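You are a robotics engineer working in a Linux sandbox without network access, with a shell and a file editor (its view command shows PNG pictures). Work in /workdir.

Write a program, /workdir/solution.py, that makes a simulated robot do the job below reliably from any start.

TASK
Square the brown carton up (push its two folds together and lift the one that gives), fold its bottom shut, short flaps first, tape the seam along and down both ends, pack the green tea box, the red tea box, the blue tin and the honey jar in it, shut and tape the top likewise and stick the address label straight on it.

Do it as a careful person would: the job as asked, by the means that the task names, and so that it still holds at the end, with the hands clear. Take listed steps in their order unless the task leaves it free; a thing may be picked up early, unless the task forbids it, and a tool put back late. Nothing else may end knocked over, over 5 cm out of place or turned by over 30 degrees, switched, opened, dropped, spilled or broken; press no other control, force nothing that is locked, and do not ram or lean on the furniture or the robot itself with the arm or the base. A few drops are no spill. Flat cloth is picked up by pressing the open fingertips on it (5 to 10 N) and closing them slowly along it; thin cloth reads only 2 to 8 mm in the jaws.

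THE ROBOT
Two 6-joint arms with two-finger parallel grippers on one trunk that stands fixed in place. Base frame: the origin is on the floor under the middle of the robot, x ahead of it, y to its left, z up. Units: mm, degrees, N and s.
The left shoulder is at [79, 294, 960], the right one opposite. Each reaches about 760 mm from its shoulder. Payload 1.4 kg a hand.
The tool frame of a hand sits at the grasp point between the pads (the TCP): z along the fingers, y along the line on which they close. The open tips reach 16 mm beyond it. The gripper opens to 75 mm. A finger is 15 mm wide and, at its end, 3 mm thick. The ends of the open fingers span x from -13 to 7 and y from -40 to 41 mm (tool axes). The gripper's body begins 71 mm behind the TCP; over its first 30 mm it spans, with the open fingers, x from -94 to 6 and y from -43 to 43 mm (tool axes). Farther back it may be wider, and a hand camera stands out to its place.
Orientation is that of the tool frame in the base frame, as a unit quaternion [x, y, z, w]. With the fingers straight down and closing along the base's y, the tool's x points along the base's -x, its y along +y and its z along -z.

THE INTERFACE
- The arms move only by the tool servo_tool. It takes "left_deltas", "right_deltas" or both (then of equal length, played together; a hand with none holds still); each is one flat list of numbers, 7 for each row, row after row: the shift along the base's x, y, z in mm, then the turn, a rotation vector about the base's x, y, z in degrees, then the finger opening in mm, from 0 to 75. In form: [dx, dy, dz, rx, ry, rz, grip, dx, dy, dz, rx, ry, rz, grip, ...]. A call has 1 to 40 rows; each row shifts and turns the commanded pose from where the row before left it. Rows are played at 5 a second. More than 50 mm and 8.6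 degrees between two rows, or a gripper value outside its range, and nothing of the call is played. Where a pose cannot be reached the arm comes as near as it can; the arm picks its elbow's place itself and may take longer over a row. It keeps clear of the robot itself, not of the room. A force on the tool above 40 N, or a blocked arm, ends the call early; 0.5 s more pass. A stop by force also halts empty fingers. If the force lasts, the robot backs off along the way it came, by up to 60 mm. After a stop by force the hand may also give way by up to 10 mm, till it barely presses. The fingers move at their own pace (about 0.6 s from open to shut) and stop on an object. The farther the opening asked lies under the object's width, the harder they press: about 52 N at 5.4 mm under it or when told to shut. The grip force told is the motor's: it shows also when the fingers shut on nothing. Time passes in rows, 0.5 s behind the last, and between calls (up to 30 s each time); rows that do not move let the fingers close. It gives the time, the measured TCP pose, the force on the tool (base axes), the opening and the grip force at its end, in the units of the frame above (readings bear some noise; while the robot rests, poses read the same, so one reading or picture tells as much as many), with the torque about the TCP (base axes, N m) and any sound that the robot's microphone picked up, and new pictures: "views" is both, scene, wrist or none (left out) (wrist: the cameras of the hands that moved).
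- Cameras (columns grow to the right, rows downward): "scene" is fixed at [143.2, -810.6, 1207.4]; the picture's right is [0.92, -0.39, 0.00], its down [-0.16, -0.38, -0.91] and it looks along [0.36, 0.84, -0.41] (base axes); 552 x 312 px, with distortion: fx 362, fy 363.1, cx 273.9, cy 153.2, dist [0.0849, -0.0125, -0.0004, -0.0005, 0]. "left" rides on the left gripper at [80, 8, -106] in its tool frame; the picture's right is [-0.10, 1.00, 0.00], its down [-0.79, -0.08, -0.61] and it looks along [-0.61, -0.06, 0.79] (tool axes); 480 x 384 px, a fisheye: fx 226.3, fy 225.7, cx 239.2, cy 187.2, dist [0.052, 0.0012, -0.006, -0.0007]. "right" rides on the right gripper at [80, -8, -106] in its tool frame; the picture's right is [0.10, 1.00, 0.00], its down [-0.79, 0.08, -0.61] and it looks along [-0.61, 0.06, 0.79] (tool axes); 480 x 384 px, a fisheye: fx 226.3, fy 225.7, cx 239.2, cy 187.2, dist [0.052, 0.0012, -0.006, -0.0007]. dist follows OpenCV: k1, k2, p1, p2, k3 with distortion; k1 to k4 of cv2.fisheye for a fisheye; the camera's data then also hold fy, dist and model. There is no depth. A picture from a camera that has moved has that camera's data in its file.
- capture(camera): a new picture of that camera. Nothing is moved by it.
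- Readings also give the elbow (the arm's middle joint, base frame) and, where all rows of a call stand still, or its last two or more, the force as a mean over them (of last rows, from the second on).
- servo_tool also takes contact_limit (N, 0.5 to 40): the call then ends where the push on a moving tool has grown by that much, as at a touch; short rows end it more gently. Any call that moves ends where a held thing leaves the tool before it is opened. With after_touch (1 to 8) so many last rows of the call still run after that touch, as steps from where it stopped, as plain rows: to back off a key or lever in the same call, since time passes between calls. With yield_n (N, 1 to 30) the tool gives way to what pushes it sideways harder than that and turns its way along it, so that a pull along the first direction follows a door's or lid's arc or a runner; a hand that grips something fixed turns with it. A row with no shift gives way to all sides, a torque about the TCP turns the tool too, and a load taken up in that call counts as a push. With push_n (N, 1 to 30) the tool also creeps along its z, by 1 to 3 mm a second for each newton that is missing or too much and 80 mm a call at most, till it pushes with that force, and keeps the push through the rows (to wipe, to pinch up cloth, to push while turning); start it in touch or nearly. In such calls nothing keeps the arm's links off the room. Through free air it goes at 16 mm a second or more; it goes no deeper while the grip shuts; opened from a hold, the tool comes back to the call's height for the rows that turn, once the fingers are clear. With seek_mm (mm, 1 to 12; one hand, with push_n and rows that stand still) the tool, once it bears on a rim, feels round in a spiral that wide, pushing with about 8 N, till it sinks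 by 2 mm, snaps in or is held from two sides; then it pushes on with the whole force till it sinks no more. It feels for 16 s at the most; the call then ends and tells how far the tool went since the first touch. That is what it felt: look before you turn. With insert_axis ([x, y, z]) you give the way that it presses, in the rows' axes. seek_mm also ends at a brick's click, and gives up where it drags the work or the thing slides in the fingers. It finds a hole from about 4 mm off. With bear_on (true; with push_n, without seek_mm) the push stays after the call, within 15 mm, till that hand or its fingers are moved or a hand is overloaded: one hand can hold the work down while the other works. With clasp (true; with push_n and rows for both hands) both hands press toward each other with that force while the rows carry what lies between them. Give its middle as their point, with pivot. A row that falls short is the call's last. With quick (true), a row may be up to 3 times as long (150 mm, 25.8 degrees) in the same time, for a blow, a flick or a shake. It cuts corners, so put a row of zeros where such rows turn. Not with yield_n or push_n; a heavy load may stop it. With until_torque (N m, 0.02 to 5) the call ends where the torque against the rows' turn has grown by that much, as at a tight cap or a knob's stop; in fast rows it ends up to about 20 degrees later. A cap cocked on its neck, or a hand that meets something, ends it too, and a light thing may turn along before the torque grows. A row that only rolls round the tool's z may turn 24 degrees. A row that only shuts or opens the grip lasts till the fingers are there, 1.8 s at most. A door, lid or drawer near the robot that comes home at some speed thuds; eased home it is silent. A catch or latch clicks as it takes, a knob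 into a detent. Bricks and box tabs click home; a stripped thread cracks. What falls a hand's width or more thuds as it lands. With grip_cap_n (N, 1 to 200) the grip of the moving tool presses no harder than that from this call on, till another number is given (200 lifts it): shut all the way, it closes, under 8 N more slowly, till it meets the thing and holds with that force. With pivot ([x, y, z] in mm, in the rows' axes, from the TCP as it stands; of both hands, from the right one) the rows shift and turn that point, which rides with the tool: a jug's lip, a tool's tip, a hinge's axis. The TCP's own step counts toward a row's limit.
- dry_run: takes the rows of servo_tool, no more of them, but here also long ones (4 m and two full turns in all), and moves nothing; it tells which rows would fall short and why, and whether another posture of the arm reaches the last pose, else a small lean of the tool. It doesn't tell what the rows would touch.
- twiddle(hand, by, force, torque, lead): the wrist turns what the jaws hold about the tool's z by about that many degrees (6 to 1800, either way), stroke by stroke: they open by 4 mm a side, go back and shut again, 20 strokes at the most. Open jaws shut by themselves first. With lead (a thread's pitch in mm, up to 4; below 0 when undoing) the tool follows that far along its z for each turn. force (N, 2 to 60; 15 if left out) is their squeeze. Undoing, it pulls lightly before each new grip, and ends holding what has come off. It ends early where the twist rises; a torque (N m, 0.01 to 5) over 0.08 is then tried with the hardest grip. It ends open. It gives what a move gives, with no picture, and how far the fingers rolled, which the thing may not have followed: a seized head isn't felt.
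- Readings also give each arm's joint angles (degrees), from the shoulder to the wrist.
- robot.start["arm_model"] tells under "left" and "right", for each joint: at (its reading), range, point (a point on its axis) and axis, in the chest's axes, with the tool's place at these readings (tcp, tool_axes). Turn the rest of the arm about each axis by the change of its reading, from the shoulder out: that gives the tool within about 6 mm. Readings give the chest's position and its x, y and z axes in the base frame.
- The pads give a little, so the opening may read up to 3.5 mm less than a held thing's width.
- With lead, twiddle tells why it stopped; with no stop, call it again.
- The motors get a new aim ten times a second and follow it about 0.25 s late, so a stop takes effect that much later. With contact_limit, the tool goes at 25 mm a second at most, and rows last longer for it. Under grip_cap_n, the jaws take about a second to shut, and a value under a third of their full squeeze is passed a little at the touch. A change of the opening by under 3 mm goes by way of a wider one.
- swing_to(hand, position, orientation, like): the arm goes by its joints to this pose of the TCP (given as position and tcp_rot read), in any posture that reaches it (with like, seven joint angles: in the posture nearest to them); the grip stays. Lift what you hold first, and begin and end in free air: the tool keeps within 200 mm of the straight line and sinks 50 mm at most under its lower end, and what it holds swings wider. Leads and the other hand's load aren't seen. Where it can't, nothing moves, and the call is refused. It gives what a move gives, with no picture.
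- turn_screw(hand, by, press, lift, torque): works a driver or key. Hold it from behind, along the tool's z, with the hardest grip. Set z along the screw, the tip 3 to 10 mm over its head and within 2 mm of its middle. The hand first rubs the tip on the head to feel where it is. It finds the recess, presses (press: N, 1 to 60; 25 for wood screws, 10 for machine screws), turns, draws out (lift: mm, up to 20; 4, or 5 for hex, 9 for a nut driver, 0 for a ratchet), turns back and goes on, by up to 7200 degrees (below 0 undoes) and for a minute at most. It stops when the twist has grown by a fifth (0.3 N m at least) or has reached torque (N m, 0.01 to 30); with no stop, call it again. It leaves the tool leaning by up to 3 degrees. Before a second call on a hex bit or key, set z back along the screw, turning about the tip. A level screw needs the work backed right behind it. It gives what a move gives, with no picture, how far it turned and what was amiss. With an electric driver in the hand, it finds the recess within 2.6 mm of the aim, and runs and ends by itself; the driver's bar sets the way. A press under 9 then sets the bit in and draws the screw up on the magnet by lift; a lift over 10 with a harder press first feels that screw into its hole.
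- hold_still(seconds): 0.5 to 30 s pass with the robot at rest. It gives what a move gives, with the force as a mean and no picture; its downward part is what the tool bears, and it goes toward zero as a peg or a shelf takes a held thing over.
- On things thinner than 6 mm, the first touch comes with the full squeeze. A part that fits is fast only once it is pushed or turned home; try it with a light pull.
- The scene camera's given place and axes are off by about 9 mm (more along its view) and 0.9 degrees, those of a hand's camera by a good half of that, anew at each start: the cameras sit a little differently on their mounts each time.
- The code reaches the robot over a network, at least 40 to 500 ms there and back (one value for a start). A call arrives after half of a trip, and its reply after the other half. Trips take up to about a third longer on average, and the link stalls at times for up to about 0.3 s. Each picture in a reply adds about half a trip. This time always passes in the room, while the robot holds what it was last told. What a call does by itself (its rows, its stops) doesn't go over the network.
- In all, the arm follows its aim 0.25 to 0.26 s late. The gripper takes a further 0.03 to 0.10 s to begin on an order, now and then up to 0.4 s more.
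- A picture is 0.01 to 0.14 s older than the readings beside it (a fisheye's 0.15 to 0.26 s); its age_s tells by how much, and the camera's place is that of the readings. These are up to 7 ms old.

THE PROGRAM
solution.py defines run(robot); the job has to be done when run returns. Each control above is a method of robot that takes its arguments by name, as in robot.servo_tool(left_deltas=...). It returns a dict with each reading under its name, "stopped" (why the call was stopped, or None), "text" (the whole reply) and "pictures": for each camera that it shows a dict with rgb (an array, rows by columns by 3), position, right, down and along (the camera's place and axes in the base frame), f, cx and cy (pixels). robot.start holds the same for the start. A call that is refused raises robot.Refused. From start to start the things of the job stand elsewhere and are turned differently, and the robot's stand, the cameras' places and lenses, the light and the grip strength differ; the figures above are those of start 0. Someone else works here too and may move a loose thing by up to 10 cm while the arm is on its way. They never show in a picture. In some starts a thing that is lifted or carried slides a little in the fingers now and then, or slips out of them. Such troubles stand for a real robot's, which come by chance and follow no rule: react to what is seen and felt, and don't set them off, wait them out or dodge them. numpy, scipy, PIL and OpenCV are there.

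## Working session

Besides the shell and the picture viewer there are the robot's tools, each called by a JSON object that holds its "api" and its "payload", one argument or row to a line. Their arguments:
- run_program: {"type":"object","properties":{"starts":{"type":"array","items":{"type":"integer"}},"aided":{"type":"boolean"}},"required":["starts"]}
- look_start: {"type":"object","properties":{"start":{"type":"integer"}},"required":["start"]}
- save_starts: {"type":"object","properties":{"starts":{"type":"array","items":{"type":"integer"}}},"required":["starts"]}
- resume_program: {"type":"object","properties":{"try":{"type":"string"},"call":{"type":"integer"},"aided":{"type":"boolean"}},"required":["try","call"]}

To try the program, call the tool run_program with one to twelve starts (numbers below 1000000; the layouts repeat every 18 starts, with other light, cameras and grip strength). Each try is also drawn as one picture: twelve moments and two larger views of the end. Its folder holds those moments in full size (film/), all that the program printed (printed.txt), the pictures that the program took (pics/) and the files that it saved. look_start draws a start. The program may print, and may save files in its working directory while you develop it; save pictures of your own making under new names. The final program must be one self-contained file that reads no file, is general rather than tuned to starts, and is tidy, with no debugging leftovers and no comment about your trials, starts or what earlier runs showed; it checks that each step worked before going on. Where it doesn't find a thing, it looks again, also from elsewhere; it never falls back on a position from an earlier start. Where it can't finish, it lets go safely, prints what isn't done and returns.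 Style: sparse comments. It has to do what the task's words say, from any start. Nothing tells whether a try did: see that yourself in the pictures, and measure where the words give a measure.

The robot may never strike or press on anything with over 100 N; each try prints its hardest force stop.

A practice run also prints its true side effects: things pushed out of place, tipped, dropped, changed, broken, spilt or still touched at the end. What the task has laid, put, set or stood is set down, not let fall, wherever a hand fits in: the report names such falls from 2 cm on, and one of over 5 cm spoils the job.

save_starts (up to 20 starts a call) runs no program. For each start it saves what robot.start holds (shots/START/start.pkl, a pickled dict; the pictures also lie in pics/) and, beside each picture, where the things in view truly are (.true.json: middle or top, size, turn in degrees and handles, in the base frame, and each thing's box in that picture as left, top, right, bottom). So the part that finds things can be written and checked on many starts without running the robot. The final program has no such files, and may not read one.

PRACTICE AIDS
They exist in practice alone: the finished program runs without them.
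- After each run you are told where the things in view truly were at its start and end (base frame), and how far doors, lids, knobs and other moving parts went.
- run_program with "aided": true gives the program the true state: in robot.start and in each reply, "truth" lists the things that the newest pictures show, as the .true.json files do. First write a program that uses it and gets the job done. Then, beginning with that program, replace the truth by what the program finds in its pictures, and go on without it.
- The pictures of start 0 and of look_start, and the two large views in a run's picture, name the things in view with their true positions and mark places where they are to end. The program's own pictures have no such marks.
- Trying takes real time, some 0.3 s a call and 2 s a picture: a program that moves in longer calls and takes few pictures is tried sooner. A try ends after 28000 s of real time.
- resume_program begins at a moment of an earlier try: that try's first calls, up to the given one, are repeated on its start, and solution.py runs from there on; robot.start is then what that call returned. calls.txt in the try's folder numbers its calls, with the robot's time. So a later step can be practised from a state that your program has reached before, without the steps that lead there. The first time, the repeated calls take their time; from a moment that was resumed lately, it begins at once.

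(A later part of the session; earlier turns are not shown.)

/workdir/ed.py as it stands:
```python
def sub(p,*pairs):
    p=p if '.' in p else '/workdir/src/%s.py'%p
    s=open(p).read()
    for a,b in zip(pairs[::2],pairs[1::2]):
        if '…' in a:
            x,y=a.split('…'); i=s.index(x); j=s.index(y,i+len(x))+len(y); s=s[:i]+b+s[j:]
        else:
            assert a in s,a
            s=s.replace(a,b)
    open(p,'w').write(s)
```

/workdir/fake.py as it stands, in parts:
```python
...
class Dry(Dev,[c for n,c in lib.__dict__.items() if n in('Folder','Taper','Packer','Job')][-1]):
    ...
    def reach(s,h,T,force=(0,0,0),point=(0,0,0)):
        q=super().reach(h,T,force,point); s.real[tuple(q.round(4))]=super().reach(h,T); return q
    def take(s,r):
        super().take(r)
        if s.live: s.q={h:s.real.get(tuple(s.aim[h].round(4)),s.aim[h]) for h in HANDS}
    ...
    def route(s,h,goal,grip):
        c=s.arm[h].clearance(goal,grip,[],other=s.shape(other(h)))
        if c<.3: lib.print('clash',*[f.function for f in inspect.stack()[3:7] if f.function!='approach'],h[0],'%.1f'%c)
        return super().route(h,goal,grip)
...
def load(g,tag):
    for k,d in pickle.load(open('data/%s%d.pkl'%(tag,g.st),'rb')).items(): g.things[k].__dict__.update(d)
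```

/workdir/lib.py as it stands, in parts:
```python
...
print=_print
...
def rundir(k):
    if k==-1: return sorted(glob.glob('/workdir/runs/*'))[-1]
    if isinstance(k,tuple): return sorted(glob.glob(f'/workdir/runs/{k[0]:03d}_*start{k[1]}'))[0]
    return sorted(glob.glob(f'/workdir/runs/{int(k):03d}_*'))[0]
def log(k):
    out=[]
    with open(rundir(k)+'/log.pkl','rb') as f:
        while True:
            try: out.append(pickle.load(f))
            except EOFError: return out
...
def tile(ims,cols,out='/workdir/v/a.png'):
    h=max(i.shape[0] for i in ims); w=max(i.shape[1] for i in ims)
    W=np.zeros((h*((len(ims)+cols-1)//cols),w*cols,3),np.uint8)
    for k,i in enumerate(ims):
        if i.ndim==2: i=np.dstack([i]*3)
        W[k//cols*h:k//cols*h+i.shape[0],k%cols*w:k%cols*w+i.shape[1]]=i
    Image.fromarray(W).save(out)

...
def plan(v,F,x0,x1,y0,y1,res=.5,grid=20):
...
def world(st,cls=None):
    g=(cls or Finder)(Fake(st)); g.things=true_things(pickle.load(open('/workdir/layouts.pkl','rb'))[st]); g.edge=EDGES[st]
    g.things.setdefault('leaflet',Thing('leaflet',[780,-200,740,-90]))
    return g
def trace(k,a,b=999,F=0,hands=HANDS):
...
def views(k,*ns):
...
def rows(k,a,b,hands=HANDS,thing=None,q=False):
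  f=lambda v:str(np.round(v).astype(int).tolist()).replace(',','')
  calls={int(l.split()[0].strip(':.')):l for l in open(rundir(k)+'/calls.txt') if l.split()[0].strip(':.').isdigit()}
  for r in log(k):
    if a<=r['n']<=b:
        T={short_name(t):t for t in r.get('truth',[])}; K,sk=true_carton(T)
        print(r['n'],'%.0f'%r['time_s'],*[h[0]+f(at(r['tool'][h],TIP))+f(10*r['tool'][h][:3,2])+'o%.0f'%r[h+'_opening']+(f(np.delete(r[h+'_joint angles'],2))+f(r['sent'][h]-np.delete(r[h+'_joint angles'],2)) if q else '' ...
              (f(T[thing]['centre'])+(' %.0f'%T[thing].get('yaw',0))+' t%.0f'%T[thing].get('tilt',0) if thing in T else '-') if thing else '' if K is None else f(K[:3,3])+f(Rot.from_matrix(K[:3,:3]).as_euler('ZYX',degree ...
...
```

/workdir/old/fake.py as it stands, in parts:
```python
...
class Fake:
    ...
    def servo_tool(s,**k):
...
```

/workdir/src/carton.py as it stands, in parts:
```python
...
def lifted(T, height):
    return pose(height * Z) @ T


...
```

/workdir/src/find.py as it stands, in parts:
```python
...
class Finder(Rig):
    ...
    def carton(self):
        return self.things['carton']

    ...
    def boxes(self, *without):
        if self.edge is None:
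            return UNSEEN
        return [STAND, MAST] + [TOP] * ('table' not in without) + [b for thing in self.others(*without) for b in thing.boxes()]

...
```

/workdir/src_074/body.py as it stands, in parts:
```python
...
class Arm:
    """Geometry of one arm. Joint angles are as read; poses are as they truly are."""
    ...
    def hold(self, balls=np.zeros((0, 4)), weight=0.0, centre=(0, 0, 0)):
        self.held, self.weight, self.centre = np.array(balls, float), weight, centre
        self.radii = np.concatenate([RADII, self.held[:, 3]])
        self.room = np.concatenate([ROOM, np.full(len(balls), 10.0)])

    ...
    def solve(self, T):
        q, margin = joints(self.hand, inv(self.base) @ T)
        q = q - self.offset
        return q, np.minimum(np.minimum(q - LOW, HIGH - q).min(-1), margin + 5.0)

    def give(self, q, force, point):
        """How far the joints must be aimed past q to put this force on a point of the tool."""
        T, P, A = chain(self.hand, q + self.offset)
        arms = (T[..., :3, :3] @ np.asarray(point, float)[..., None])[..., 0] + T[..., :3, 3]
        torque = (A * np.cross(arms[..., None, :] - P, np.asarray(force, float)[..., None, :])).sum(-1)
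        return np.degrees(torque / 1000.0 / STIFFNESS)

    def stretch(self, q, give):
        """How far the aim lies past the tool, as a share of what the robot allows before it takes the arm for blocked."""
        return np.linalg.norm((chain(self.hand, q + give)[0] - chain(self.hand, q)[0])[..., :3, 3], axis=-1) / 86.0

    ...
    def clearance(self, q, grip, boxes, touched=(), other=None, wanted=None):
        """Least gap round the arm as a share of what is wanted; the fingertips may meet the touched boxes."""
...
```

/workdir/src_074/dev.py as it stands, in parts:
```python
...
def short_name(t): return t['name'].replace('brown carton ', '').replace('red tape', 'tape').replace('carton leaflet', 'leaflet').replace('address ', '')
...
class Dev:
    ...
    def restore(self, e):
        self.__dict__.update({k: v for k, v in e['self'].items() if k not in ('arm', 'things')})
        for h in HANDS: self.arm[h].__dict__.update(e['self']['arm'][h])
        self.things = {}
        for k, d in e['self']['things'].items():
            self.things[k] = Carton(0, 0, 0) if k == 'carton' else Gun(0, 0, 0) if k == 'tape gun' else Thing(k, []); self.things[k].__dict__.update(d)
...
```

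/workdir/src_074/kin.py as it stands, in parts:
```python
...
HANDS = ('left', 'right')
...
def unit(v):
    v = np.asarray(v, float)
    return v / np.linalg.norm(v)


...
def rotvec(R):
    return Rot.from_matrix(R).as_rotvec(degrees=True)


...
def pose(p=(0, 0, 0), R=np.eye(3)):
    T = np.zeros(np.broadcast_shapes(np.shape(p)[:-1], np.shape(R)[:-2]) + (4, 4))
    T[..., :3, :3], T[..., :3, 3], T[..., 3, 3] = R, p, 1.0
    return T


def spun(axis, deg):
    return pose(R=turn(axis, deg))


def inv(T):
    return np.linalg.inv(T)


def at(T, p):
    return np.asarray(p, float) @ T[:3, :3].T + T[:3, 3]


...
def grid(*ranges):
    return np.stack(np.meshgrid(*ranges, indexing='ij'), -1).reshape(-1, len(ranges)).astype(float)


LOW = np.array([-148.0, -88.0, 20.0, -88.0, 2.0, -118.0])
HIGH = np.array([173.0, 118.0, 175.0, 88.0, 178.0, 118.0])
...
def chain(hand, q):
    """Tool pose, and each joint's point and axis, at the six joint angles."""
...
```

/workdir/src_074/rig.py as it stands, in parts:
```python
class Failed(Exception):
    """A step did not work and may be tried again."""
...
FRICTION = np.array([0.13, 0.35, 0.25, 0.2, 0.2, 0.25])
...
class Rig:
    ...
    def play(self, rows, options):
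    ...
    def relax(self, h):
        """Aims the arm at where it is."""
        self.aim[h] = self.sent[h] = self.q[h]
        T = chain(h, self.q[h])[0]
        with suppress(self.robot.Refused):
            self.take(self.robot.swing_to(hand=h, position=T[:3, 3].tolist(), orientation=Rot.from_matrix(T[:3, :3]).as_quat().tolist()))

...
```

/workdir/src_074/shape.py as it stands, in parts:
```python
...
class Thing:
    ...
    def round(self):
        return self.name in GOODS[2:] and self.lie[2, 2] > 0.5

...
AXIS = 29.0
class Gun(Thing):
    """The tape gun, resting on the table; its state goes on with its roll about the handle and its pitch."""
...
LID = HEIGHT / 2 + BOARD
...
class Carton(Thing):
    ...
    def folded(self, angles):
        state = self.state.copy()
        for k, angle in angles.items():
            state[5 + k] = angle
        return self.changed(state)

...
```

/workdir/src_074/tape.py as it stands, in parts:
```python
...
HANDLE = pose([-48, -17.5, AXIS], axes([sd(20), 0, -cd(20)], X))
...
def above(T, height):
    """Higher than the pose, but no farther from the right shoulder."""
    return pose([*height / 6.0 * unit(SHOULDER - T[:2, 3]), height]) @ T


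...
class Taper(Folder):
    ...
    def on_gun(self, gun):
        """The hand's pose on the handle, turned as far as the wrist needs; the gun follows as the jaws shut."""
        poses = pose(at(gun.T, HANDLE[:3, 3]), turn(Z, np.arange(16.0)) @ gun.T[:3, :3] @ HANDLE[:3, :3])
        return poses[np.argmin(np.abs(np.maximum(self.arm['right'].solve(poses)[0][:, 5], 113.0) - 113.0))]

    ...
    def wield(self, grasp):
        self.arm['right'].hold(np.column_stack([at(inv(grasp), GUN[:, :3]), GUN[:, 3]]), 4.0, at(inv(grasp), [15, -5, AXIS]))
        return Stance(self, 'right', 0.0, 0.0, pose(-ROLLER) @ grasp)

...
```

```bash
cd /workdir && cat > t.py <<'E'
from lib import *
k=(75,143)
trace(k,302,312)
for r in log(k):
    if 303<=r['n']<=309: print(r['n'], np.delete(r['right_joint angles'],2).round(), r['aim']['right'].round(), r['right_opening'], [l[:40] for l in r['text'].split('\n') if 'heard' in l])
print(sorted(os.listdir(rundir(k)+'/film')))
E
sed -i '1s/^/import os\n/' t.py; python3 t.py; sed -n 303,309p runs/075_start143/calls.txt; sed -n '/^class Carton/,$p' src/shape.py
```

```text
302 764 l[-50 55 54] r[-227 18 161] C[411 -171 866] [-53 0 0] sk90 lb92
303 767 l[-50 55 54] r[-194 18 181] C[411 -171 866] [-53 0 0] sk90 lb92
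304 769 l[-49 54 56] r[-235 21 181] C[411 -171 866] [-53 0 0] sk90 lb92
305 772 l[-67 70 74] r[-235 21 181] C[411 -171 866] [-53 0 0] sk90 lb92
306 776 l[-527 303 161] r[-235 21 181] C[411 -171 866] [-53 0 0] sk90 lb92
307 786 l[-526 303 162] r[389 8 159] C[411 -171 866] [-53 0 0] sk90 
308 787 l[-526 303 162] r[389 8 159] C[411 -171 866] [-53 0 0] sk90 
309 788 l[-526 303 162] r[389 8 157] C[411 -171 866] [-53 0 0] sk90 
310 789 l[-526 302 164] r[389 8 157] C[411 -171 866] [-53 0 0] sk90 
311 790 l[-527 293 199] r[389 8 157] C[411 -171 866] [-53 0 0] sk90 
312 792 l[-527 294 199] r[357 -1 160] C[411 -171 866] [-53 0 0] sk90 
303 [ 71. -17. 129.  -3. 134. -13.] [ 70. -17. 129.   2. 138. -16.] 21.8 ['heard: snap']
304 [ 77. -11. 123.  -0. 139.  -8.] [ 77. -11. 123.   1. 139.  -8.] 21.8 []
305 [ 77. -11. 123.  -0. 139.  -8.] [ 77. -11. 123.   1. 139.  -8.] 21.8 []
306 [ 77. -11. 123.  -0. 139.  -8.] [ 77. -11. 123.   1. 139.  -8.] 21.8 []
307 [-10.  25.  98. -21. 125.  93.] [-11.  24.  96. -23. 124.  94.] 21.8 []
308 [-10.  25.  98. -21. 125.  93.] [-11.  24.  96. -23. 124.  94.] 21.8 []
309 [-10.  25.  98. -20. 125.  93.] [-10.  25.  98. -21. 125.  93.] 21.8 []
['00_0s.png', '01_25s.png', '02_70s.png', '03_100s.png', '04_176s.png', '05_224s.png', '06_334s.png', '07_417s.png', '08_578s.png', '09_716s.png', '10_935s.png', '11_1005s.png']
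303 766.8 s servo_tool
304 769.4 s servo_tool
305 771.9 s servo_tool
306 776.2 s servo_tool
307 786.0 s servo_tool
308 786.9 s swing_to
309 787.8 s swing_to
class Carton(Thing):
    """T lies in the middle, with x along the length and z toward the end being worked on; roll turns it about x.

    The state goes on with the angle between the walls and those of the four near and the four far flaps.
    """

    def __init__(self, x, y, yaw):
        super().__init__('carton', [x, y, TABLE + 6.2, yaw, 2.1] + [0.0] * 8)
        self.roll = 90.0

    @property
    def T(self):
        return super().T @ spun(X, self.roll)

    def wall(self, k):
        skew = self.state[SKEW]
        side = pose(WIDTH / 2 * turn(Z, skew)[:, 0]) if k % 2 else pose(LENGTH / 2 * X, turn(Z, skew - 180.0))
        return spun(Z, 180.0 * (k // 2)) @ side @ pose(BOARD / 2 * Y)

    def hinge(self, k, angle=None):
        """Frame of flap k in the carton: x along its crease, y out of the carton, z toward its edge."""
        angle = self.state[5 + k] if angle is None else angle
        return self.wall(k % 4) @ spun(Y, 180.0 * (k // 4)) @ pose(CREASES[k % 4] * Z, turn(X, angle))

    def parts(self):
        frames = np.array([self.hinge(k) for k in range(8)] + [self.wall(k) for k in range(4)])
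        return list(zip(self.T @ frames @ spun(X, 90.0), FLAPS + WALLS))

    def folded(self, angles):
        state = self.state.copy()
        for k, angle in angles.items():
            state[5 + k] = angle
        return self.changed(state)

    def sheared(self, skew):
        """The same carton with its front wall left where it is."""
        state = self.state.copy()
        state[:3] = at(self.T, WIDTH / 2 * (turn(Z, skew) - turn(Z, state[SKEW]))[:, 0])
        state[SKEW] = skew
        return self.changed(state)

    def reversed(self):
        """The same carton, told from its other end."""
        order = np.array([RIGHT, FRONT, LEFT, BACK])
        twin = self.changed([*self.state[:SKEW], 180.0 - self.state[SKEW], *self.state[FAR][order], *self.state[NEAR][order]])
        twin.roll = wrap(self.roll + 180.0)
        return twin

    @property
    def closed(self):
        return self.state[FAR].min() > 80.0

    @property
    def place(self):
        return np.array([*self.state[[0, 1, 3]], self.roll])

    def placed(self, x, y, yaw, roll):
        """The same carton resting on the table elsewhere."""
        twin = self.changed([x, y, 0.0, yaw, *self.state[SKEW:]])
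        twin.roll = roll
        twin.state[2] = TABLE - min(at(T, prism.corners)[:, 2].min() for T, prism in twin.parts())
        return twin
```

```bash
cd /workdir && cat > t.py <<'E'
from lib import *
k=(75,143)
trace(k,312,322)
for r in log(k):
    if 306<=r['n']<=322:
        T={short_name(t):t for t in r['truth']}
        print(r['n'], np.delete(r['right_joint angles'],2).round(), r['sent']['right'].round(), r['tool']['right'][:3,3].round(), r['right_opening'], r['right_wrist_force'], [l[:40] for l in r['text'].split('\n') if 'heard' in l], T.get('tape gun',{}).get('centre'))
e=pickle.load(open(rundir(k)+'/state228_s4.pkl','rb')); print(e['self']['things']['leaflet']['state'])
E
python3 t.py; sed -n '/^class Arm/,$p' src/body.py
```

```text
312 792 l[-527 294 199] r[357 -1 160] C[411 -171 866] [-53 0 0] sk90 
313 793 l[-528 303 163] r[357 -1 160] C[411 -171 866] [-53 0 0] sk90 
314 798 l[-528 303 163] r[348 -262 -101] C[411 -171 866] [-53 0 0] sk90 
315 799 l[-528 303 163] r[368 -256 -116] C[411 -171 866] [-53 0 0] sk90 
316 800 l[-528 304 163] r[368 -255 -114] C[411 -171 866] [-53 0 0] sk90 
317 802 l[-528 304 163] r[368 -253 -114] C[411 -171 866] [-53 0 0] sk90 
318 803 l[-528 304 163] r[367 -253 -118] C[411 -171 866] [-53 0 0] sk90 
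319 804 l[-528 304 163] r[369 -255 -118] C[411 -171 866] [-53 0 0] sk90 
320 806 l[-528 304 163] r[374 -256 -128] C[411 -171 866] [-53 0 0] sk90 
321 807 l[-528 304 163] r[345 -259 -97] C[411 -171 866] [-53 0 0] sk90 
322 813 l[-528 303 163] r[154 -217 102] C[411 -171 866] [-53 0 0] sk90 lb92
306 [ 77. -11. 123.  -0. 139.  -8.] [ 77. -12. 121.  -2. 141.  -9.] [ 273.   21. 1050.] 21.8 [-0.2, 0.3, -3.7] [] [307.0, -10.0, 1018.0]
307 [-10.  25.  98. -21. 125.  93.] [-11.  23.  94. -30. 124.  96.] [ 642. -464. 1030.] 21.8 [0.6, 0.3, -2.1] [] [691.0, -442.0, 1009.0]
308 [-10.  25.  98. -21. 125.  93.] [-11.  23.  94. -30. 124.  96.] [ 642. -464. 1030.] 21.8 [0.2, 0.2, -2.0] [] [691.0, -442.0, 1009.0]
309 [-10.  25.  98. -20. 125.  93.] [-10.  25.  98. -21. 125.  93.] [ 641. -464. 1027.] 21.8 [1.4, -0.4, -1.6] [] [691.0, -442.0, 1008.0]
310 [-10.  25.  98. -20. 125.  93.] [-10.  25.  98. -21. 125.  93.] [ 641. -464. 1027.] 21.8 [0.3, -0.1, -1.9] [] [691.0, -442.0, 1008.0]
311 [-10.  25.  98. -20. 125.  93.] [-10.  25.  98. -21. 125.  93.] [ 641. -464. 1027.] 21.8 [0.1, 0.0, -0.5] [] [691.0, -442.0, 1007.0]
312 [ -8.  20. 105. -20. 128.  95.] [ -8.  17. 103. -26. 128.  97.] [ 616. -444. 1030.] 21.8 [5.1, -0.6, -0.4] [] [665.0, -425.0, 1009.0]
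313 [ -8.  20. 105. -20. 128.  95.] [ -8.  17. 103. -26. 128.  97.] [ 616. -444. 1030.] 21.8 [3.1, -1.5, -1.1] [] [665.0, -425.0, 1009.0]
314 [-54.  51.  81.  43.  71.  96.] [-54.  39.  89.  38.  68. 109.] [ 408. -608.  781.] 21.8 [-2.1, 4.2, -3.9] [] [453.0, -569.0, 782.0]
315 [-54.  56.  77.  40.  69.  97.] [-53.  45.  88.  33.  68. 109.] [ 425. -620.  767.] 21.8 [-5.4, 5.4, 4.6] [] [469.0, -582.0, 771.0]
316 [-54.  53.  81.  37.  71. 100.] [-52.  41.  91.  30.  71. 112.] [ 425. -619.  768.] 21.8 [2.1, -5.4, -1.7] [] [472.0, -583.0, 770.0]
317 [-54.  53.  81.  37.  71. 100.] [-52.  41.  91.  30.  71. 112.] [ 426. -618.  769.] 21.8 [0.5, -4.2, 0.3] [] [473.0, -581.0, 770.0]
318 [-54.  54.  81.  36.  69. 100.] [-52.  45.  92.  26.  71. 112.] [ 426. -618.  765.] 21.8 [-4.8, -0.7, 10.4] [] [472.0, -582.0, 771.0]
319 [-54.  54.  81.  36.  69. 100.] [-52.  47.  93.  27.  75. 112.] [ 425. -620.  764.] 21.8 [-4.1, 1.1, 13.5] [] [472.0, -583.0, 771.0]
320 [-54.  56.  80.  34.  71. 100.] [-52.  47.  93.  27.  75. 112.] [ 427. -624.  754.] 59.8 [-2.0, -0.9, 9.5] [] [472.0, -582.0, 769.0]
321 [-54.  49.  85.  40.  73. 100.] [-52.  37.  93.  36.  75. 111.] [ 409. -603.  785.] 59.8 [1.6, -2.6, -1.9] [] [470.0, -579.0, 769.0]
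322 [-18.  -0. 103.  60. 101.  -0.] [-24.   2.  87.  73.  93.   2.] [ 324. -419.  983.] 59.8 [3.3, -1.5, 1.8] [] [469.0, -571.0, 769.0]
[ 635.1 -172.1  740.   -89.2]
class Arm:
    """Geometry of one arm. Joint angles are as read; poses are as they truly are."""

    def __init__(self, hand):
        self.hand = hand
        self.state, self.gain = USUAL, np.array([0.975, 1.0, 1.04], np.float32)
        self.hold()

    @property
    def state(self):
        return self.errors

    @state.setter
    def state(self, errors):
        foot = pose([60.0, 300.0 * SIDE[self.hand], 900.0])
        self.errors, self.offset = errors, errors[:6]
        self.mount = pose(errors[6:9], from_rotvec(errors[9:12]))
        self.base = foot @ pose(errors[12:15], from_rotvec(errors[15:18])) @ inv(foot)

    def hold(self, balls=np.zeros((0, 4)), weight=0.0, centre=(0, 0, 0)):
        self.held, self.weight, self.centre = np.array(balls, float), weight, centre
        self.radii = np.concatenate([RADII, self.held[:, 3]])
        self.room = np.concatenate([ROOM, np.full(len(balls), 10.0)])

    def sag(self, q):
        """What the gears give, unread, under the hand and its load."""
        return 0.1 * (self.give(q, -11.0 * Z, (-35, 0, -122)) + self.give(q, -self.weight * Z, self.centre))

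    def tool(self, q):
        return self.base @ chain(self.hand, q + self.offset + self.sag(q))[0]

    def solve(self, T):
        q, margin = joints(self.hand, inv(self.base) @ T)
        q = q - self.offset
        return q, np.minimum(np.minimum(q - LOW, HIGH - q).min(-1), margin + 5.0)

    def give(self, q, force, point):
        """How far the joints must be aimed past q to put this force on a point of the tool."""
        T, P, A = chain(self.hand, q + self.offset)
        arms = (T[..., :3, :3] @ np.asarray(point, float)[..., None])[..., 0] + T[..., :3, 3]
        torque = (A * np.cross(arms[..., None, :] - P, np.asarray(force, float)[..., None, :])).sum(-1)
        return np.degrees(torque / 1000.0 / STIFFNESS)

    def stretch(self, q, give):
        """How far the aim lies past the tool, as a share of what the robot allows before it takes the arm for blocked."""
        return np.linalg.norm((chain(self.hand, q + give)[0] - chain(self.hand, q)[0])[..., :3, 3], axis=-1) / 86.0

    def outreach(self, q):
        """How far the wrist is from the shoulder's upright axis, near which the arm loses its way."""
        P = chain(self.hand, q)[1]
        return ((P[..., 4, :] - P[..., 0, :]) * (P[..., 1, :] - P[..., 0, :])).sum(-1) / 20.0

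    def balls(self, q, grip):
        T, P, A = chain(self.hand, q + self.offset)
        fingers = [np.column_stack([FINGER[:, 0], s * (grip / 2 + FINGER[:, 2]), FINGER[:, 1]]) for s in (1, -1)]
        place = lambda p: p @ np.swapaxes(T[..., :3, :3], -1, -2) + T[..., None, :3, 3]
        _, p2, p3, p4, p5, _ = np.moveaxis(P, -2, 0)
        links = ([p5 + 65.0 * SIDE[self.hand] * A[..., 4, :]] + [p4 + t * (p3 - p4) for t in np.linspace(0, 1, 6)]
                 + [p3 + t * (p2 - p3) for t in (0.25, 0.5, 0.75, 1.0)])
        return at(self.base, np.concatenate([place(np.vstack(fingers + [PALM[:, :3]])), np.stack(links, -2),
                                             place(self.held[:, :3])], -2))

    def clearance(self, q, grip, boxes, touched=(), other=None, wanted=None):
        """Least gap round the arm as a share of what is wanted; the fingertips may meet the touched boxes."""
        P = self.balls(q, grip)
        gap = gaps(P, touched)
        gap[..., TIPS] = 1e3
        gap = np.minimum(gap, gaps(P, boxes))
        free = np.r_[:HAND, len(RADII):len(self.radii)]
        gap[..., free] = np.minimum(gap[..., free], apart(P[..., free, :], P[..., UPPER, :], RADII[UPPER] + 6.0))
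        if other is not None:
            gap = np.minimum(gap, apart(P, *other) - 10.0)
        return ((gap - self.radii) / (wanted or self.room)).min(-1)

    def leeway(self, q, grip):
        """Like clearance, for the gap that the robot itself reckons it has to its stand."""
        P = at(inv(self.base), self.balls(q - self.offset, grip))[..., :len(RADII), :]
        return (gaps(P, [STAND]) - RADII).min(-1) / 8.0
```

```bash
cd /workdir && cat > t.py <<'E'
from lib import *
k=(75,143)
trace(k,323,330)
for r in log(k):
    if 322<=r['n']<=330 or r['n']==307:
        T={short_name(t):t for t in r['truth']}
        print(r['n'], np.delete(r['right_joint angles'],2).round(), r['aim']['right'].round(), r['tool']['right'][:3,3].round(), r['right_opening'], r['right_wrist_force'], r['right_moment'],[l[:140] for l in r['text'].split('\n') if not l.startswith(('left_','right_','chest','time'))], T.get('tape gun',{}).get('centre'))
vs=[v for v in views(k) if 320<v.n<337]
print([v.n for v in vs])
tile([np.clip(v.rgb,0,255).astype(np.uint8)[:300] for v in vs[:5]]+[np.array(Image.open(rundir(k)+'/film/10_935s.png').convert('RGB').resize((480,271)))],3)
E
python3 t.py
```

```text
323 817 l[-528 303 163] r[21 -123 155] C[411 -171 866] [-53 0 0] sk90 lb92
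324 818 l[-528 303 163] r[20 -124 155] C[411 -171 866] [-53 0 0] sk90 lb92
325 822 l[-138 87 184] r[20 -124 155] C[411 -170 866] [-53 0 0] sk90 lb92
326 824 l[-137 86 185] r[20 -124 154] C[411 -170 866] [-53 0 0] sk90 lb92
327 828 l[-198 -94 -222] r[30 7 249] C[471 -239 853] [-28 90 67] sk90 lb91
328 830 l[-197 -94 -222] r[30 7 249] C[471 -239 853] [15 90 110] sk90 lb91
329 831 l[-197 -94 -223] r[12 0 295] C[471 -239 854] [38 90 133] sk90 lb91
330 832 l[-197 -93 -223] r[12 -1 297] C[471 -239 854] [38 90 133] sk90 lb91
307 [-10.  25.  98. -21. 125.  93.] [-11.  24.  96. -23. 124.  94.] [ 642. -464. 1030.] 21.8 [0.6, 0.3, -2.1] [0.06, 0.01, -0.03] ["right joints allow a turn about the tool's z of: [20.0, -210.0]", 'stops so far: 1', 'stopped in row 40 (right hand): the arm was blocked; the commanded pose is now the measured one'] [691.0, -442.0, 1009.0]
322 [-18.  -0. 103.  60. 101.  -0.] [-25.   5.  85.  75.  90.   0.] [ 324. -419.  983.] 59.8 [3.3, -1.5, 1.8] [0.03, -0.01, -0.03] ["right joints allow a turn about the tool's z of: [120.0, -120.0]", 'stops so far: 1'] [469.0, -571.0, 769.0]
323 [ 12. -21. 110.  59.  86. -45.] [  5.  -8.  85.  80.  76. -45.] [ 317. -266. 1035.] 59.8 [0.7, -0.6, 1.3] [0.0, -0.01, -0.03] ["right joints allow a turn about the tool's z of: [180.0, -70.0]", 'stops so far: 1'] None
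324 [ 12. -22. 111.  59.  86. -45.] [  5.  -8.  85.  80.  76. -45.] [ 316. -266. 1034.] 74.8 [1.1, 0.3, -0.5] [-0.03, -0.04, 0.0] ["right joints allow a turn about the tool's z of: [180.0, -70.0]", 'stops so far: 1'] None
325 [ 12. -22. 111.  59.  86. -45.] [  5.  -8.  85.  80.  76. -45.] [ 316. -266. 1034.] 74.8 [0.1, -0.1, 1.0] [-0.01, 0.02, 0.01] ["left joints allow a turn about the tool's z of: [180.0, -60.0]", 'stops so far: 1'] None
326 [ 12. -22. 111.  59.  86. -45.] [  5.  -8.  85.  80.  76. -45.] [ 316. -266. 1034.] 74.8 [0.1, 0.5, 1.3] [0.0, 0.02, -0.01] ["left joints allow a turn about the tool's z of: [180.0, -60.0]", 'stops so far: 1'] None
327 [ -6.  34. 110.  15. 129. -75.] [ -9.  35.  91.  43. 124. -66.] [ 451. -480.  837.] 74.8 [1.0, -0.5, -0.1] [0.07, 0.04, 0.01] ["right joints allow a turn about the tool's z of: [200.0, -40.0]", 'stops so far: 1'] [469.0, -571.0, 769.0]
328 [ -6.  34. 110.  15. 129. -75.] [ -9.  35.  91.  43. 124. -66.] [ 451. -480.  837.] 74.8 [0.9, 0.3, -0.7] [0.0, 0.01, 0.02] ["right joints allow a turn about the tool's z of: [200.0, -40.0]", 'stops so far: 1'] [469.0, -571.0, 769.0]
329 [-20.  26. 109.  21. 107. -92.] [-22.  31.  85.  49. 104. -84.] [ 439. -530.  857.] 74.8 [0.6, 0.0, -1.2] [-0.03, -0.05, -0.05] ["right joints allow a turn about the tool's z of: [220.0, -20.0]", 'stops so far: 1'] [469.0, -571.0, 769.0]
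330 [-20.  26. 109.  21. 107. -92.] [-22.  31.  85.  49. 104. -84.] [ 438. -532.  857.] 74.8 [0.8, -0.3, -0.4] [-0.02, -0.01, -0.04] ["right joints allow a turn about the tool's z of: [220.0, -20.0]", 'stops so far: 1'] [469.0, -571.0, 769.0]
[324, 326, 328, 330, 332, 334, 336]
```

View /workdir/v/a.png

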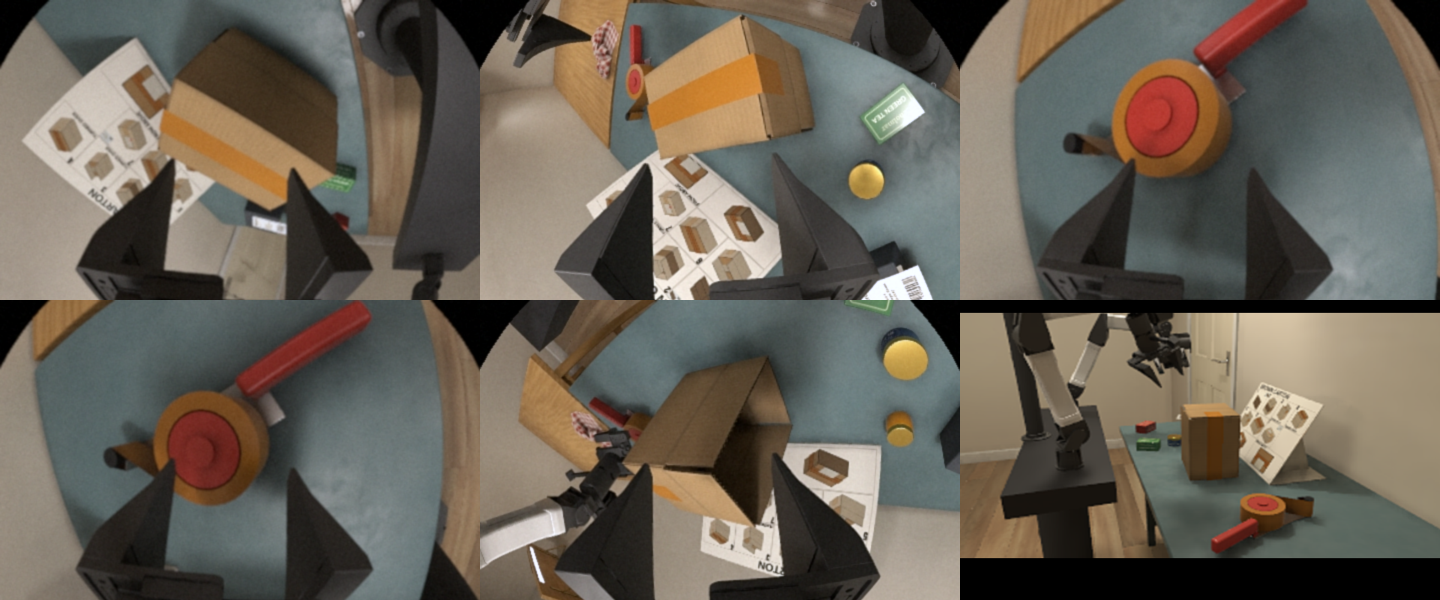

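```bash
cd /workdir; sed -n 306,316p runs/075_start143/calls.txt; cat > t.py <<'E'
from lib import *
import os
L=log((75,143)); a,b=[[r for r in L if r['n']==n][0] for n in (307,309)]
A,B=chain('right',a['sent']['right'])[0],chain('right',b['sent']['right'])[0]; print('jump',np.linalg.norm((A-B)[:3,3]),np.linalg.norm(rotvec(A[:3,:3]@B[:3,:3].T)))
R=[]
for d in sorted(glob.glob('runs/07[1235]_*')):
    k=(int(d[5:8]),int(d.split('start')[1])); prev=None
    for r in log(k):
        for h in HANDS:
            q=np.delete(r[h+'_joint angles'],2); A,B=chain(h,r['sent'][h])[0],chain(h,q)[0]
            e=(A-B)[:3,3]; 
            if np.linalg.norm(e)>55 or (r['stopped'] and h in r['stopped']):
                R.append((k,r['n'],h,np.linalg.norm(e),np.linalg.norm(rotvec(A[:3,:3]@B[:3,:3].T)),r['stopped'] if r['stopped'] and h in r['stopped'] else None,np.linalg.norm(r[h+'_wrist_force']),r[h+'_opening'],B[:3,3].round(),r['time_s']-prev))
        prev=r['time_s']
for x in R:
    if x[5]: print(*x[:3],'%.0f %.1f'%x[3:5],x[5][8:75],'%.0f'%x[6])
F=[x for x in R if not x[5] and x[2]=='right' and 20<x[7]<24 and x[8][1]<-400]
for x in sorted(F,key=lambda x:-x[3])[:8]: print(*x[:3],'%.0f %.1f'%x[3:5],x[8],'%.1f'%x[9])
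print(np.percentile([x[3] for x in R if not x[5]],[50,90,99,100]))
E
python3 t.py
```

```text
306 776.2 s servo_tool
307 786.0 s servo_tool
308 786.9 s swing_to
309 787.8 s swing_to
310 788.7 s servo_tool
311 790.2 s servo_tool
312 791.9 s servo_tool
313 793.2 s servo_tool
314 797.6 s servo_tool
315 799.1 s servo_tool
316 800.4 s servo_tool
jump 95.8305869722212 17.721944209713914
(71, 53) 578 left 93 14.6 in row 10 (right hand): the held thing left the tool; the commanded 3
(71, 53) 578 right 242 146.4 in row 10 (right hand): the held thing left the tool; the commanded 4
(71, 76) 96 right 25 4.0 in row 9 (right hand): the force on the tool passed its limit at 40 1
(71, 76) 125 right 26 4.7 in row 9 (right hand): the force on the tool passed its limit at 40 1
(71, 76) 759 left 5 0.5 in row 28 (right hand): the held thing left the tool; the commanded 1
(71, 76) 759 right 207 51.4 in row 28 (right hand): the held thing left the tool; the commanded 1
(72, 100) 708 left 85 13.3 in row 32 (right hand): the held thing left the tool; the commanded 4
(72, 100) 708 right 41 15.6 in row 32 (right hand): the held thing left the tool; the commanded 2
(72, 100) 853 left 87 13.6 in row 9 (right hand): the held thing left the tool; the commanded  4
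(72, 100) 853 right 11 1.3 in row 9 (right hand): the held thing left the tool; the commanded  1
(72, 101) 78 left 80 12.6 in row 3 (left hand): the arm was blocked (hand on something outsid 1
(72, 101) 128 left 75 12.0 in row 10 (left hand): the arm was blocked (hand on something outsi 0
(72, 101) 173 left 77 11.8 in row 3 (left hand): the arm was blocked (hand on something outsid 1
(72, 101) 202 left 75 11.8 in row 3 (left hand): the arm was blocked (hand on something outsid 1
(72, 106) 231 left 101 17.3 in row 9 (right hand): the held thing left the tool; the commanded  3
(72, 106) 231 right 14 1.1 in row 9 (right hand): the held thing left the tool; the commanded  4
(72, 93) 232 left 98 17.5 in row 9 (right hand): the held thing left the tool; the commanded  3
(72, 93) 232 right 7 1.1 in row 9 (right hand): the held thing left the tool; the commanded  1
(72, 93) 271 left 95 17.0 in row 1 (right hand): the held thing left the tool; the commanded  4
(72, 93) 271 right 297 171.9 in row 1 (right hand): the held thing left the tool; the commanded  1
(72, 93) 577 left 1 0.3 in row 7 (right hand): the held thing left the tool; the commanded  1
(72, 93) 577 right 7 0.2 in row 7 (right hand): the held thing left the tool; the commanded  3
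(72, 98) 552 left 5 0.4 in row 9 (right hand): the held thing left the tool; the commanded  1
(72, 98) 552 right 195 34.4 in row 9 (right hand): the held thing left the tool; the commanded  7
(73, 115) 721 right 104 18.6 in row 40 (right hand): the arm was blocked; the commanded pose is  4
(73, 98) 266 left 99 21.8 in row 3 (left hand): the arm was blocked (hand on something outsid 1
(73, 98) 352 left 103 21.9 in row 3 (left hand): the arm was blocked (hand on something outsid 0
(75, 143) 307 right 96 17.7 in row 40 (right hand): the arm was blocked; the commanded pose is  2
(73, 115) 722 right 108 19.3 [ 547. -443. 1353.] 0.8
(75, 143) 308 right 96 17.7 [ 640. -466. 1065.] 0.9
(75, 143) 314 right 74 12.8 [ 410. -627.  788.] 4.4
(75, 143) 312 right 65 11.8 [ 614. -446. 1065.] 1.7
(75, 143) 313 right 65 11.8 [ 614. -446. 1065.] 1.3
(75, 143) 316 right 57 10.5 [ 428. -639.  777.] 1.3
(71, 41) 312 right 57 11.3 [ 597. -440. 1198.] 9.3
(75, 143) 317 right 57 10.3 [ 429. -638.  778.] 1.1
[ 76.6  84.8  88.7 507.3]
```

```bash
cd /workdir && sed -n '/^def joints/,$p' src/kin.py; grep -n "def strain" -B8 -A8 src/rig.py; cat > t.py <<'E'
from lib import *
import os
for r in log((75,127)):
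    if r['n'] in (233,296,297,298,300,317,318): print(r['n'],np.delete(r['left_joint angles'],2).round(),r['aim']['left'].round(),r['tool']['left'][:3,2].round(2)*10)
a=Arm('right'); a.hold(weight=4.,centre=at(inv(HANDLE),[15,-5,AXIS]))
for k,ns in (((75,143),(252,256,262,270,280,290,300,304,307,314)),((73,115),(721,))):
  print([(r['n'],int(86*a.stretch(r['aim']['right'],a.give(r['aim']['right'],4*Z,a.centre)))) for r in log(k) if r['n'] in ns])
E=[]
for d in sorted(glob.glob('runs/07[235]_*')):
    k=(int(d[5:8]),int(d.split('start')[1])); V={int(p[-8:-5]):p[-5] for p in glob.glob(d+'/view*')}
    for r in log(k):
        if r['n'] in V:
            h='left' if V[r['n']]=='l' else 'right'; E.append((np.abs(np.delete(r[h+'_joint angles'],2)-r['aim'][h]).max(),k,r['n']))
print(np.percentile([e[0] for e in E],[50,90,98]),[(round(e[0]),*e[1],e[2]) for e in sorted(E)[::-1] if e[1]!=(75,143)][:12])
E
python3 t.py
```

```text
def joints(hand, T):
    """Joint angles for a tool pose and their least margin in degrees (below 0: out of reach)."""
    s = SIDE[hand]
    w = np.moveaxis(T[..., :3, :] @ [-44.0, 0.0, -166.2, 1.0] - [60.0, 300.0 * s, 960.0], -1, 0)
    az = heading(w)
    M = turn(Z, -az) @ T[..., :3, :3]
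    pitch = wrap(heading([M[..., 2, 2], M[..., 0, 2]]) - 135.0) + 135.0
    side = np.degrees(np.arcsin(np.clip(-M[..., 1, 2], -1, 1)))
    roll = heading([M[..., 1, 1], M[..., 1, 0]])
    r, h = np.hypot(w[0], w[1]) - 20.0 - 74.0 * sd(pitch), w[2] - 74.0 * cd(pitch)
    c = (r * r + h * h - 264.0 ** 2 - 252.2 ** 2) / (2 * 264.0 * 252.2)
    bend = np.degrees(np.arccos(np.clip(c, -1, 1)))
    q2, q3 = heading([h, r]) - heading([264.0 + 252.2 * cd(bend), 252.2 * sd(bend)]), bend + 13.76
    q = np.stack([-s * az, q2, q3, pitch - q2 - q3, 90.0 - s * side, -s * roll], -1)
    return q, np.minimum(q - LOW, HIGH - q).min(-1) - 100.0 * np.maximum(0.0, c - 1.0)
19-def other(hand):
20-    return HANDS[hand == 'left']
21-
22-
23-def short(value, wanted):
24-    return np.maximum(0.0, 1.0 - value / wanted)
25-
26-
27:def strain(margin):
28-    return 3.0 * short(margin, 9.0) ** 2 + 0.2 * short(margin, 30.0) + 3.0 * np.clip(-margin, 0.0, 3.0)
29-
30-
31-def squeeze(room):
32-    return 3.0 * short(room, 1.0) ** 2 + 0.2 * short(room, 2.0)
33-
34-
35-class Stance:
233 [52. 40. 68. 35. 88. -1.] [52. 44. 71. 42. 87. -1.] [ 3.8 -5.3 -7.6]
296 [52. 45. 56. 48. 88. -1.] [52. 50. 58. 53. 88. -1.] [ 3.3 -4.6 -8.3]
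297 [52. 40. 60. 49. 88. -1.] [52. 40. 59. 50. 88. -1.] [ 3.4 -4.6 -8.2]
298 [52. 40. 59. 50. 88. -1.] [52. 40. 59. 50. 88. -1.] [ 3.3 -4.5 -8.3]
300 [29. 78. 17. 77. 20. 26.] [28. 73. 27. 70. 20. 26.] [-3.8 -8.5 -3.5]
317 [28. 73. 30. 68. 19. 25.] [28. 76. 32. 69. 29. 24.] [-3.8 -8.7 -3.3]
318 [28. 74. 29. 69. 19. 26.] [28. 76. 32. 67. 30. 24.] [-3.8 -8.6 -3.3]
[(252, 17), (256, 26), (262, 25), (270, 26), (280, 28), (290, 22), (300, 14), (304, 22), (307, 59), (314, 26)]
[(721, 55)]
[0.5 1.2 2.2] [(5, 73, 101, 401), (5, 72, 105, 891), (4, 73, 119, 384), (4, 73, 101, 386), (3, 73, 119, 388), (3, 73, 108, 732), (3, 73, 108, 480), (3, 75, 142, 537), (3, 73, 108, 486), (3, 73, 108, 484), (3, 75, 127, 396), (3, 72, 101, 158)]
```

```bash
cd /workdir && cat > t.py <<'E'
from ed import sub
sub('rig',
'''        arm = self.arm[h]
        q, margin = arm.solve(T)
        if margin < -1.5:
            raise Failed(f'the {h} arm cannot reach {T[:3, 3].round()}')
''','''        """The aim that puts the force on the point; a pose a little beyond the arm's length is drawn in."""
        arm = self.arm[h]
        q, margin = arm.solve(T)
        if margin < -1.5:
            P = chain(h, q)[1]
            tried, margins = arm.solve(pose(np.arange(2.0, 21.0)[:, None] * unit(P[1] - P[3])) @ T)
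            if margins.max() < 0.0:
                raise Failed(f'the {h} arm cannot reach {T[:3, 3].round()}')
            q = tried[np.argmax(margins >= 0.0)]
''',
'''    def play(self, rows, options):…        self.take(self.robot.servo_tool(**options))
''','''    def play(self, rows, options):
        sent = dict(self.sent)
        for h in rows[0]:
            arm, deltas = self.arm[h], []
            for before, row in zip([self.aim, *rows], rows):
                self.drag[h] = np.clip(self.drag[h] + 3.0 * (row[h] - before[h]), -FRICTION, FRICTION)
                q = np.clip(row[h] + self.bias[h] + self.drag[h] + arm.give(row[h], arm.weight * Z, arm.centre), LOW, HIGH)
                q = sent[h] + (q - sent[h]) / max(1.0, *np.linalg.norm(stride(h, sent[h], q), axis=1) / [48.0, 8.3])
                deltas += [*stride(h, sent[h], q).ravel(), self.grip[h]]
                sent[h] = q
            options[h + '_deltas'] = [float(d) for d in deltas]
        reply = self.robot.servo_tool(**options)
        self.aim, self.sent = {**self.aim, **rows[-1]}, sent
        self.take(reply)
''',
'''class Stance:''','''def stride(hand, a, b):
    """The tool's shift and turn between two sets of joint angles."""
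    A, B = chain(hand, np.array([a, b]))[0]
    return np.array([B[:3, 3] - A[:3, 3], rotvec(B[:3, :3] @ A[:3, :3].T)])


class Stance:''',
'''            return max(0.0, ((wanted - room(q)) / np.maximum(wanted, 0.5)).max()), along[-1]
''','''            load = arm.weight and arm.stretch(q, arm.give(q, arm.weight * Z, arm.centre)).max()
            return max(0.0, ((wanted - room(q)) / np.maximum(wanted, 0.5)).max()) + max(0.0, load - 0.46), along[-1]
''',
'''**options}, grip=grip)
''','''**options}, grip=grip)
        if np.abs(self.q[h] - self.aim[h]).max() > 12.0:
            self.relax(h)
            raise Failed(f'the {h} arm is off its course')
''')
sub('tape',
'''        carton = self.carton
        plans = [(self.stance('left', [(T, -10 * Z…        stance, T = min(plans, key=lambda plan: plan[0].cost)
''','''        carton, plans = self.carton, []
        for T in carton.T @ pose(grid((-50, -15), [52], [LID + 1])):
            marks = [(lifted(T, 20.0), 0 * Z, [])] + [(T, -10 * Z, carton.boxes())] * len(rivals)
            plans.append((self.stance('left', marks, 0, liking=lambda R: 1 + R[:, 2, 2], rivals=[None] + rivals), T))
        stance, T = min(plans, key=lambda plan: plan[0].cost)
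''',
'''down both ends')
''','''down both ends')
        self.things['carton'] = self.carton.folded(dict.fromkeys(range(4), 90.0))
''')
E
python3 t.py; cat > t.py <<'E'
from fake import *
def test(k,st,a,b):
    g=world(k[1]%18,Dry); g.restore(pickle.load(open(glob.glob(rundir(k)+'/state*_%s.pkl'%st)[0],'rb'))); g.things['carton']=g.carton.folded(dict.fromkeys(range(4),90.)); T=g.on_gun(Gun(*(g.home if g.home is not None else (459,-580,20)))); del g.things['tape gun']
    L={r['n']:r for r in log(k)}; g.wield(HANDLE@spun(Y,3)); g.q=g.aim=dict(L[a]['aim']); g.grip['right']=0.; arm=g.arm['right']; out=[]
    for _ in range(12):
        t=time.time(); N=[g.aim['right']]+g.route('right',g.reach('right',above(T,60.)),0.); q=np.vstack([np.linspace(x,y,40) for x,y in zip(N,N[1:])])
        out.append('%d/%.1f/%.1fs'%(86*arm.stretch(q,arm.give(q,4*Z,arm.centre)).max(),arm.clearance(q,0.,g.boxes(),wanted=16.)[15:-15].min(),time.time()-t))
    print(k,*out)
test((75,143),'s4',306,314); test((73,115),'s11',720,0)
for r in log((73,98)):
    if 262<=r['n']<=266: q=np.delete(r['left_joint angles'],2); print(r['n'],q.round(),r['aim']['left'].round(),r['sent']['left'].round(),'%.0f'%(86*Arm('left').stretch(q,r['sent']['left']-q)))
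trace((73,98),260,266,hands=['left'])
E
python3 t.py; sed -n '/^PLANT/,/^#36[0-9]/p' runs/075_start140/out.txt | head -14 | cut -c1-130
```

```text
(75, 143) 39/2.0/0.8s 39/1.7/3.1s 34/1.7/0.6s 38/1.6/2.3s 39/1.6/0.7s 36/2.3/0.7s 39/1.5/1.0s 39/2.5/3.9s 39/2.4/0.7s 38/1.7/0.9s 30/1.9/1.8s 39/2.4/3.7s
(73, 115) 39/2.2/2.8s 36/1.5/1.5s 39/1.6/7.5s 39/2.0/1.9s 35/1.8/1.7s 38/2.0/2.1s 47/3.1/8.0s 36/2.8/2.3s 38/3.1/1.3s 37/2.5/2.4s 38/1.8/1.3s 38/2.3/0.9s
262 [ 30.  42.  82.  14.  29. -63.] [ 30.  46.  84.  22.  35. -62.] [ 30.  46.  85.  23.  35. -62.] 87
263 [ 30.  42.  82.  14.  29. -63.] [ 30.  46.  84.  23.  35. -62.] [ 29.  46.  85.  23.  35. -62.] 87
264 [ 30.  42.  82.  14.  29. -63.] [ 30.  46.  84.  22.  35. -62.] [ 29.  46.  85.  23.  35. -62.] 87
265 [ 30.  42.  82.  14.  29. -63.] [ 30.  46.  85.  24.  35. -62.] [ 29.  46.  85.  24.  35. -61.] 93
266 [ 30.  42.  82.  14.  28. -64.] [ 30.  46.  85.  24.  34. -61.] [ 29.  46.  85.  25.  34. -61.] 99
260 682 l[-50 51 59] C[459 -165 866] [-52 0 0] sk90 lb92
261 683 l[-51 52 59] C[459 -165 866] [-52 0 0] sk90 lb92
262 684 l[-51 52 59] C[459 -165 866] [-52 0 0] sk90 lb92
263 686 l[-51 52 58] C[459 -165 866] [-52 0 0] sk90 lb92
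264 687 l[-51 52 59] C[459 -165 866] [-52 0 0] sk90 lb92
265 688 l[-51 52 59] C[459 -165 866] [-52 0 0] sk90 lb92
266 690 l[-48 51 65] C[459 -166 866] [-52 0 0] sk90 lb92
PLANT green tea box [593 -249 740 -153] 5
#314 t849 BRING [384 -132 -56]
#324 t877 lead 2.6 dC[-50 -1 -1][-0 0 -1] lw90
#341 t922 green tea box 50.4 dC[-3 -10 -1][-0 -0 5] lw90
#343 SLID green tea box [11 -6 8] [-9 -3 12]
#349 t937 set [-0.3 0.6 -0.1] dC[-3 -10 -1][-0 -0 5] rw90
#353 t946 BRING [413 -173 -55]
#358 TROUBLE a flap is not in the hand plant:2417 bring:2394 bring:1474 deed:1348
#375 t983 green tea box 50.4
#377 SLID green tea box [-10 -5 15] [-8 5 16]
#385 t1004 set [1.2 -0.2 -0.9] dC[-3 -10 -1][-0 -0 6] lw90
#398 t1028 green tea box 50.6
#400 SLID green tea box [5 -5 11] [-10 9 13]
#407 t1050 set [-2 -2.2 -0.8] dC[-4 -6 -1][0 0 4] lw90
```

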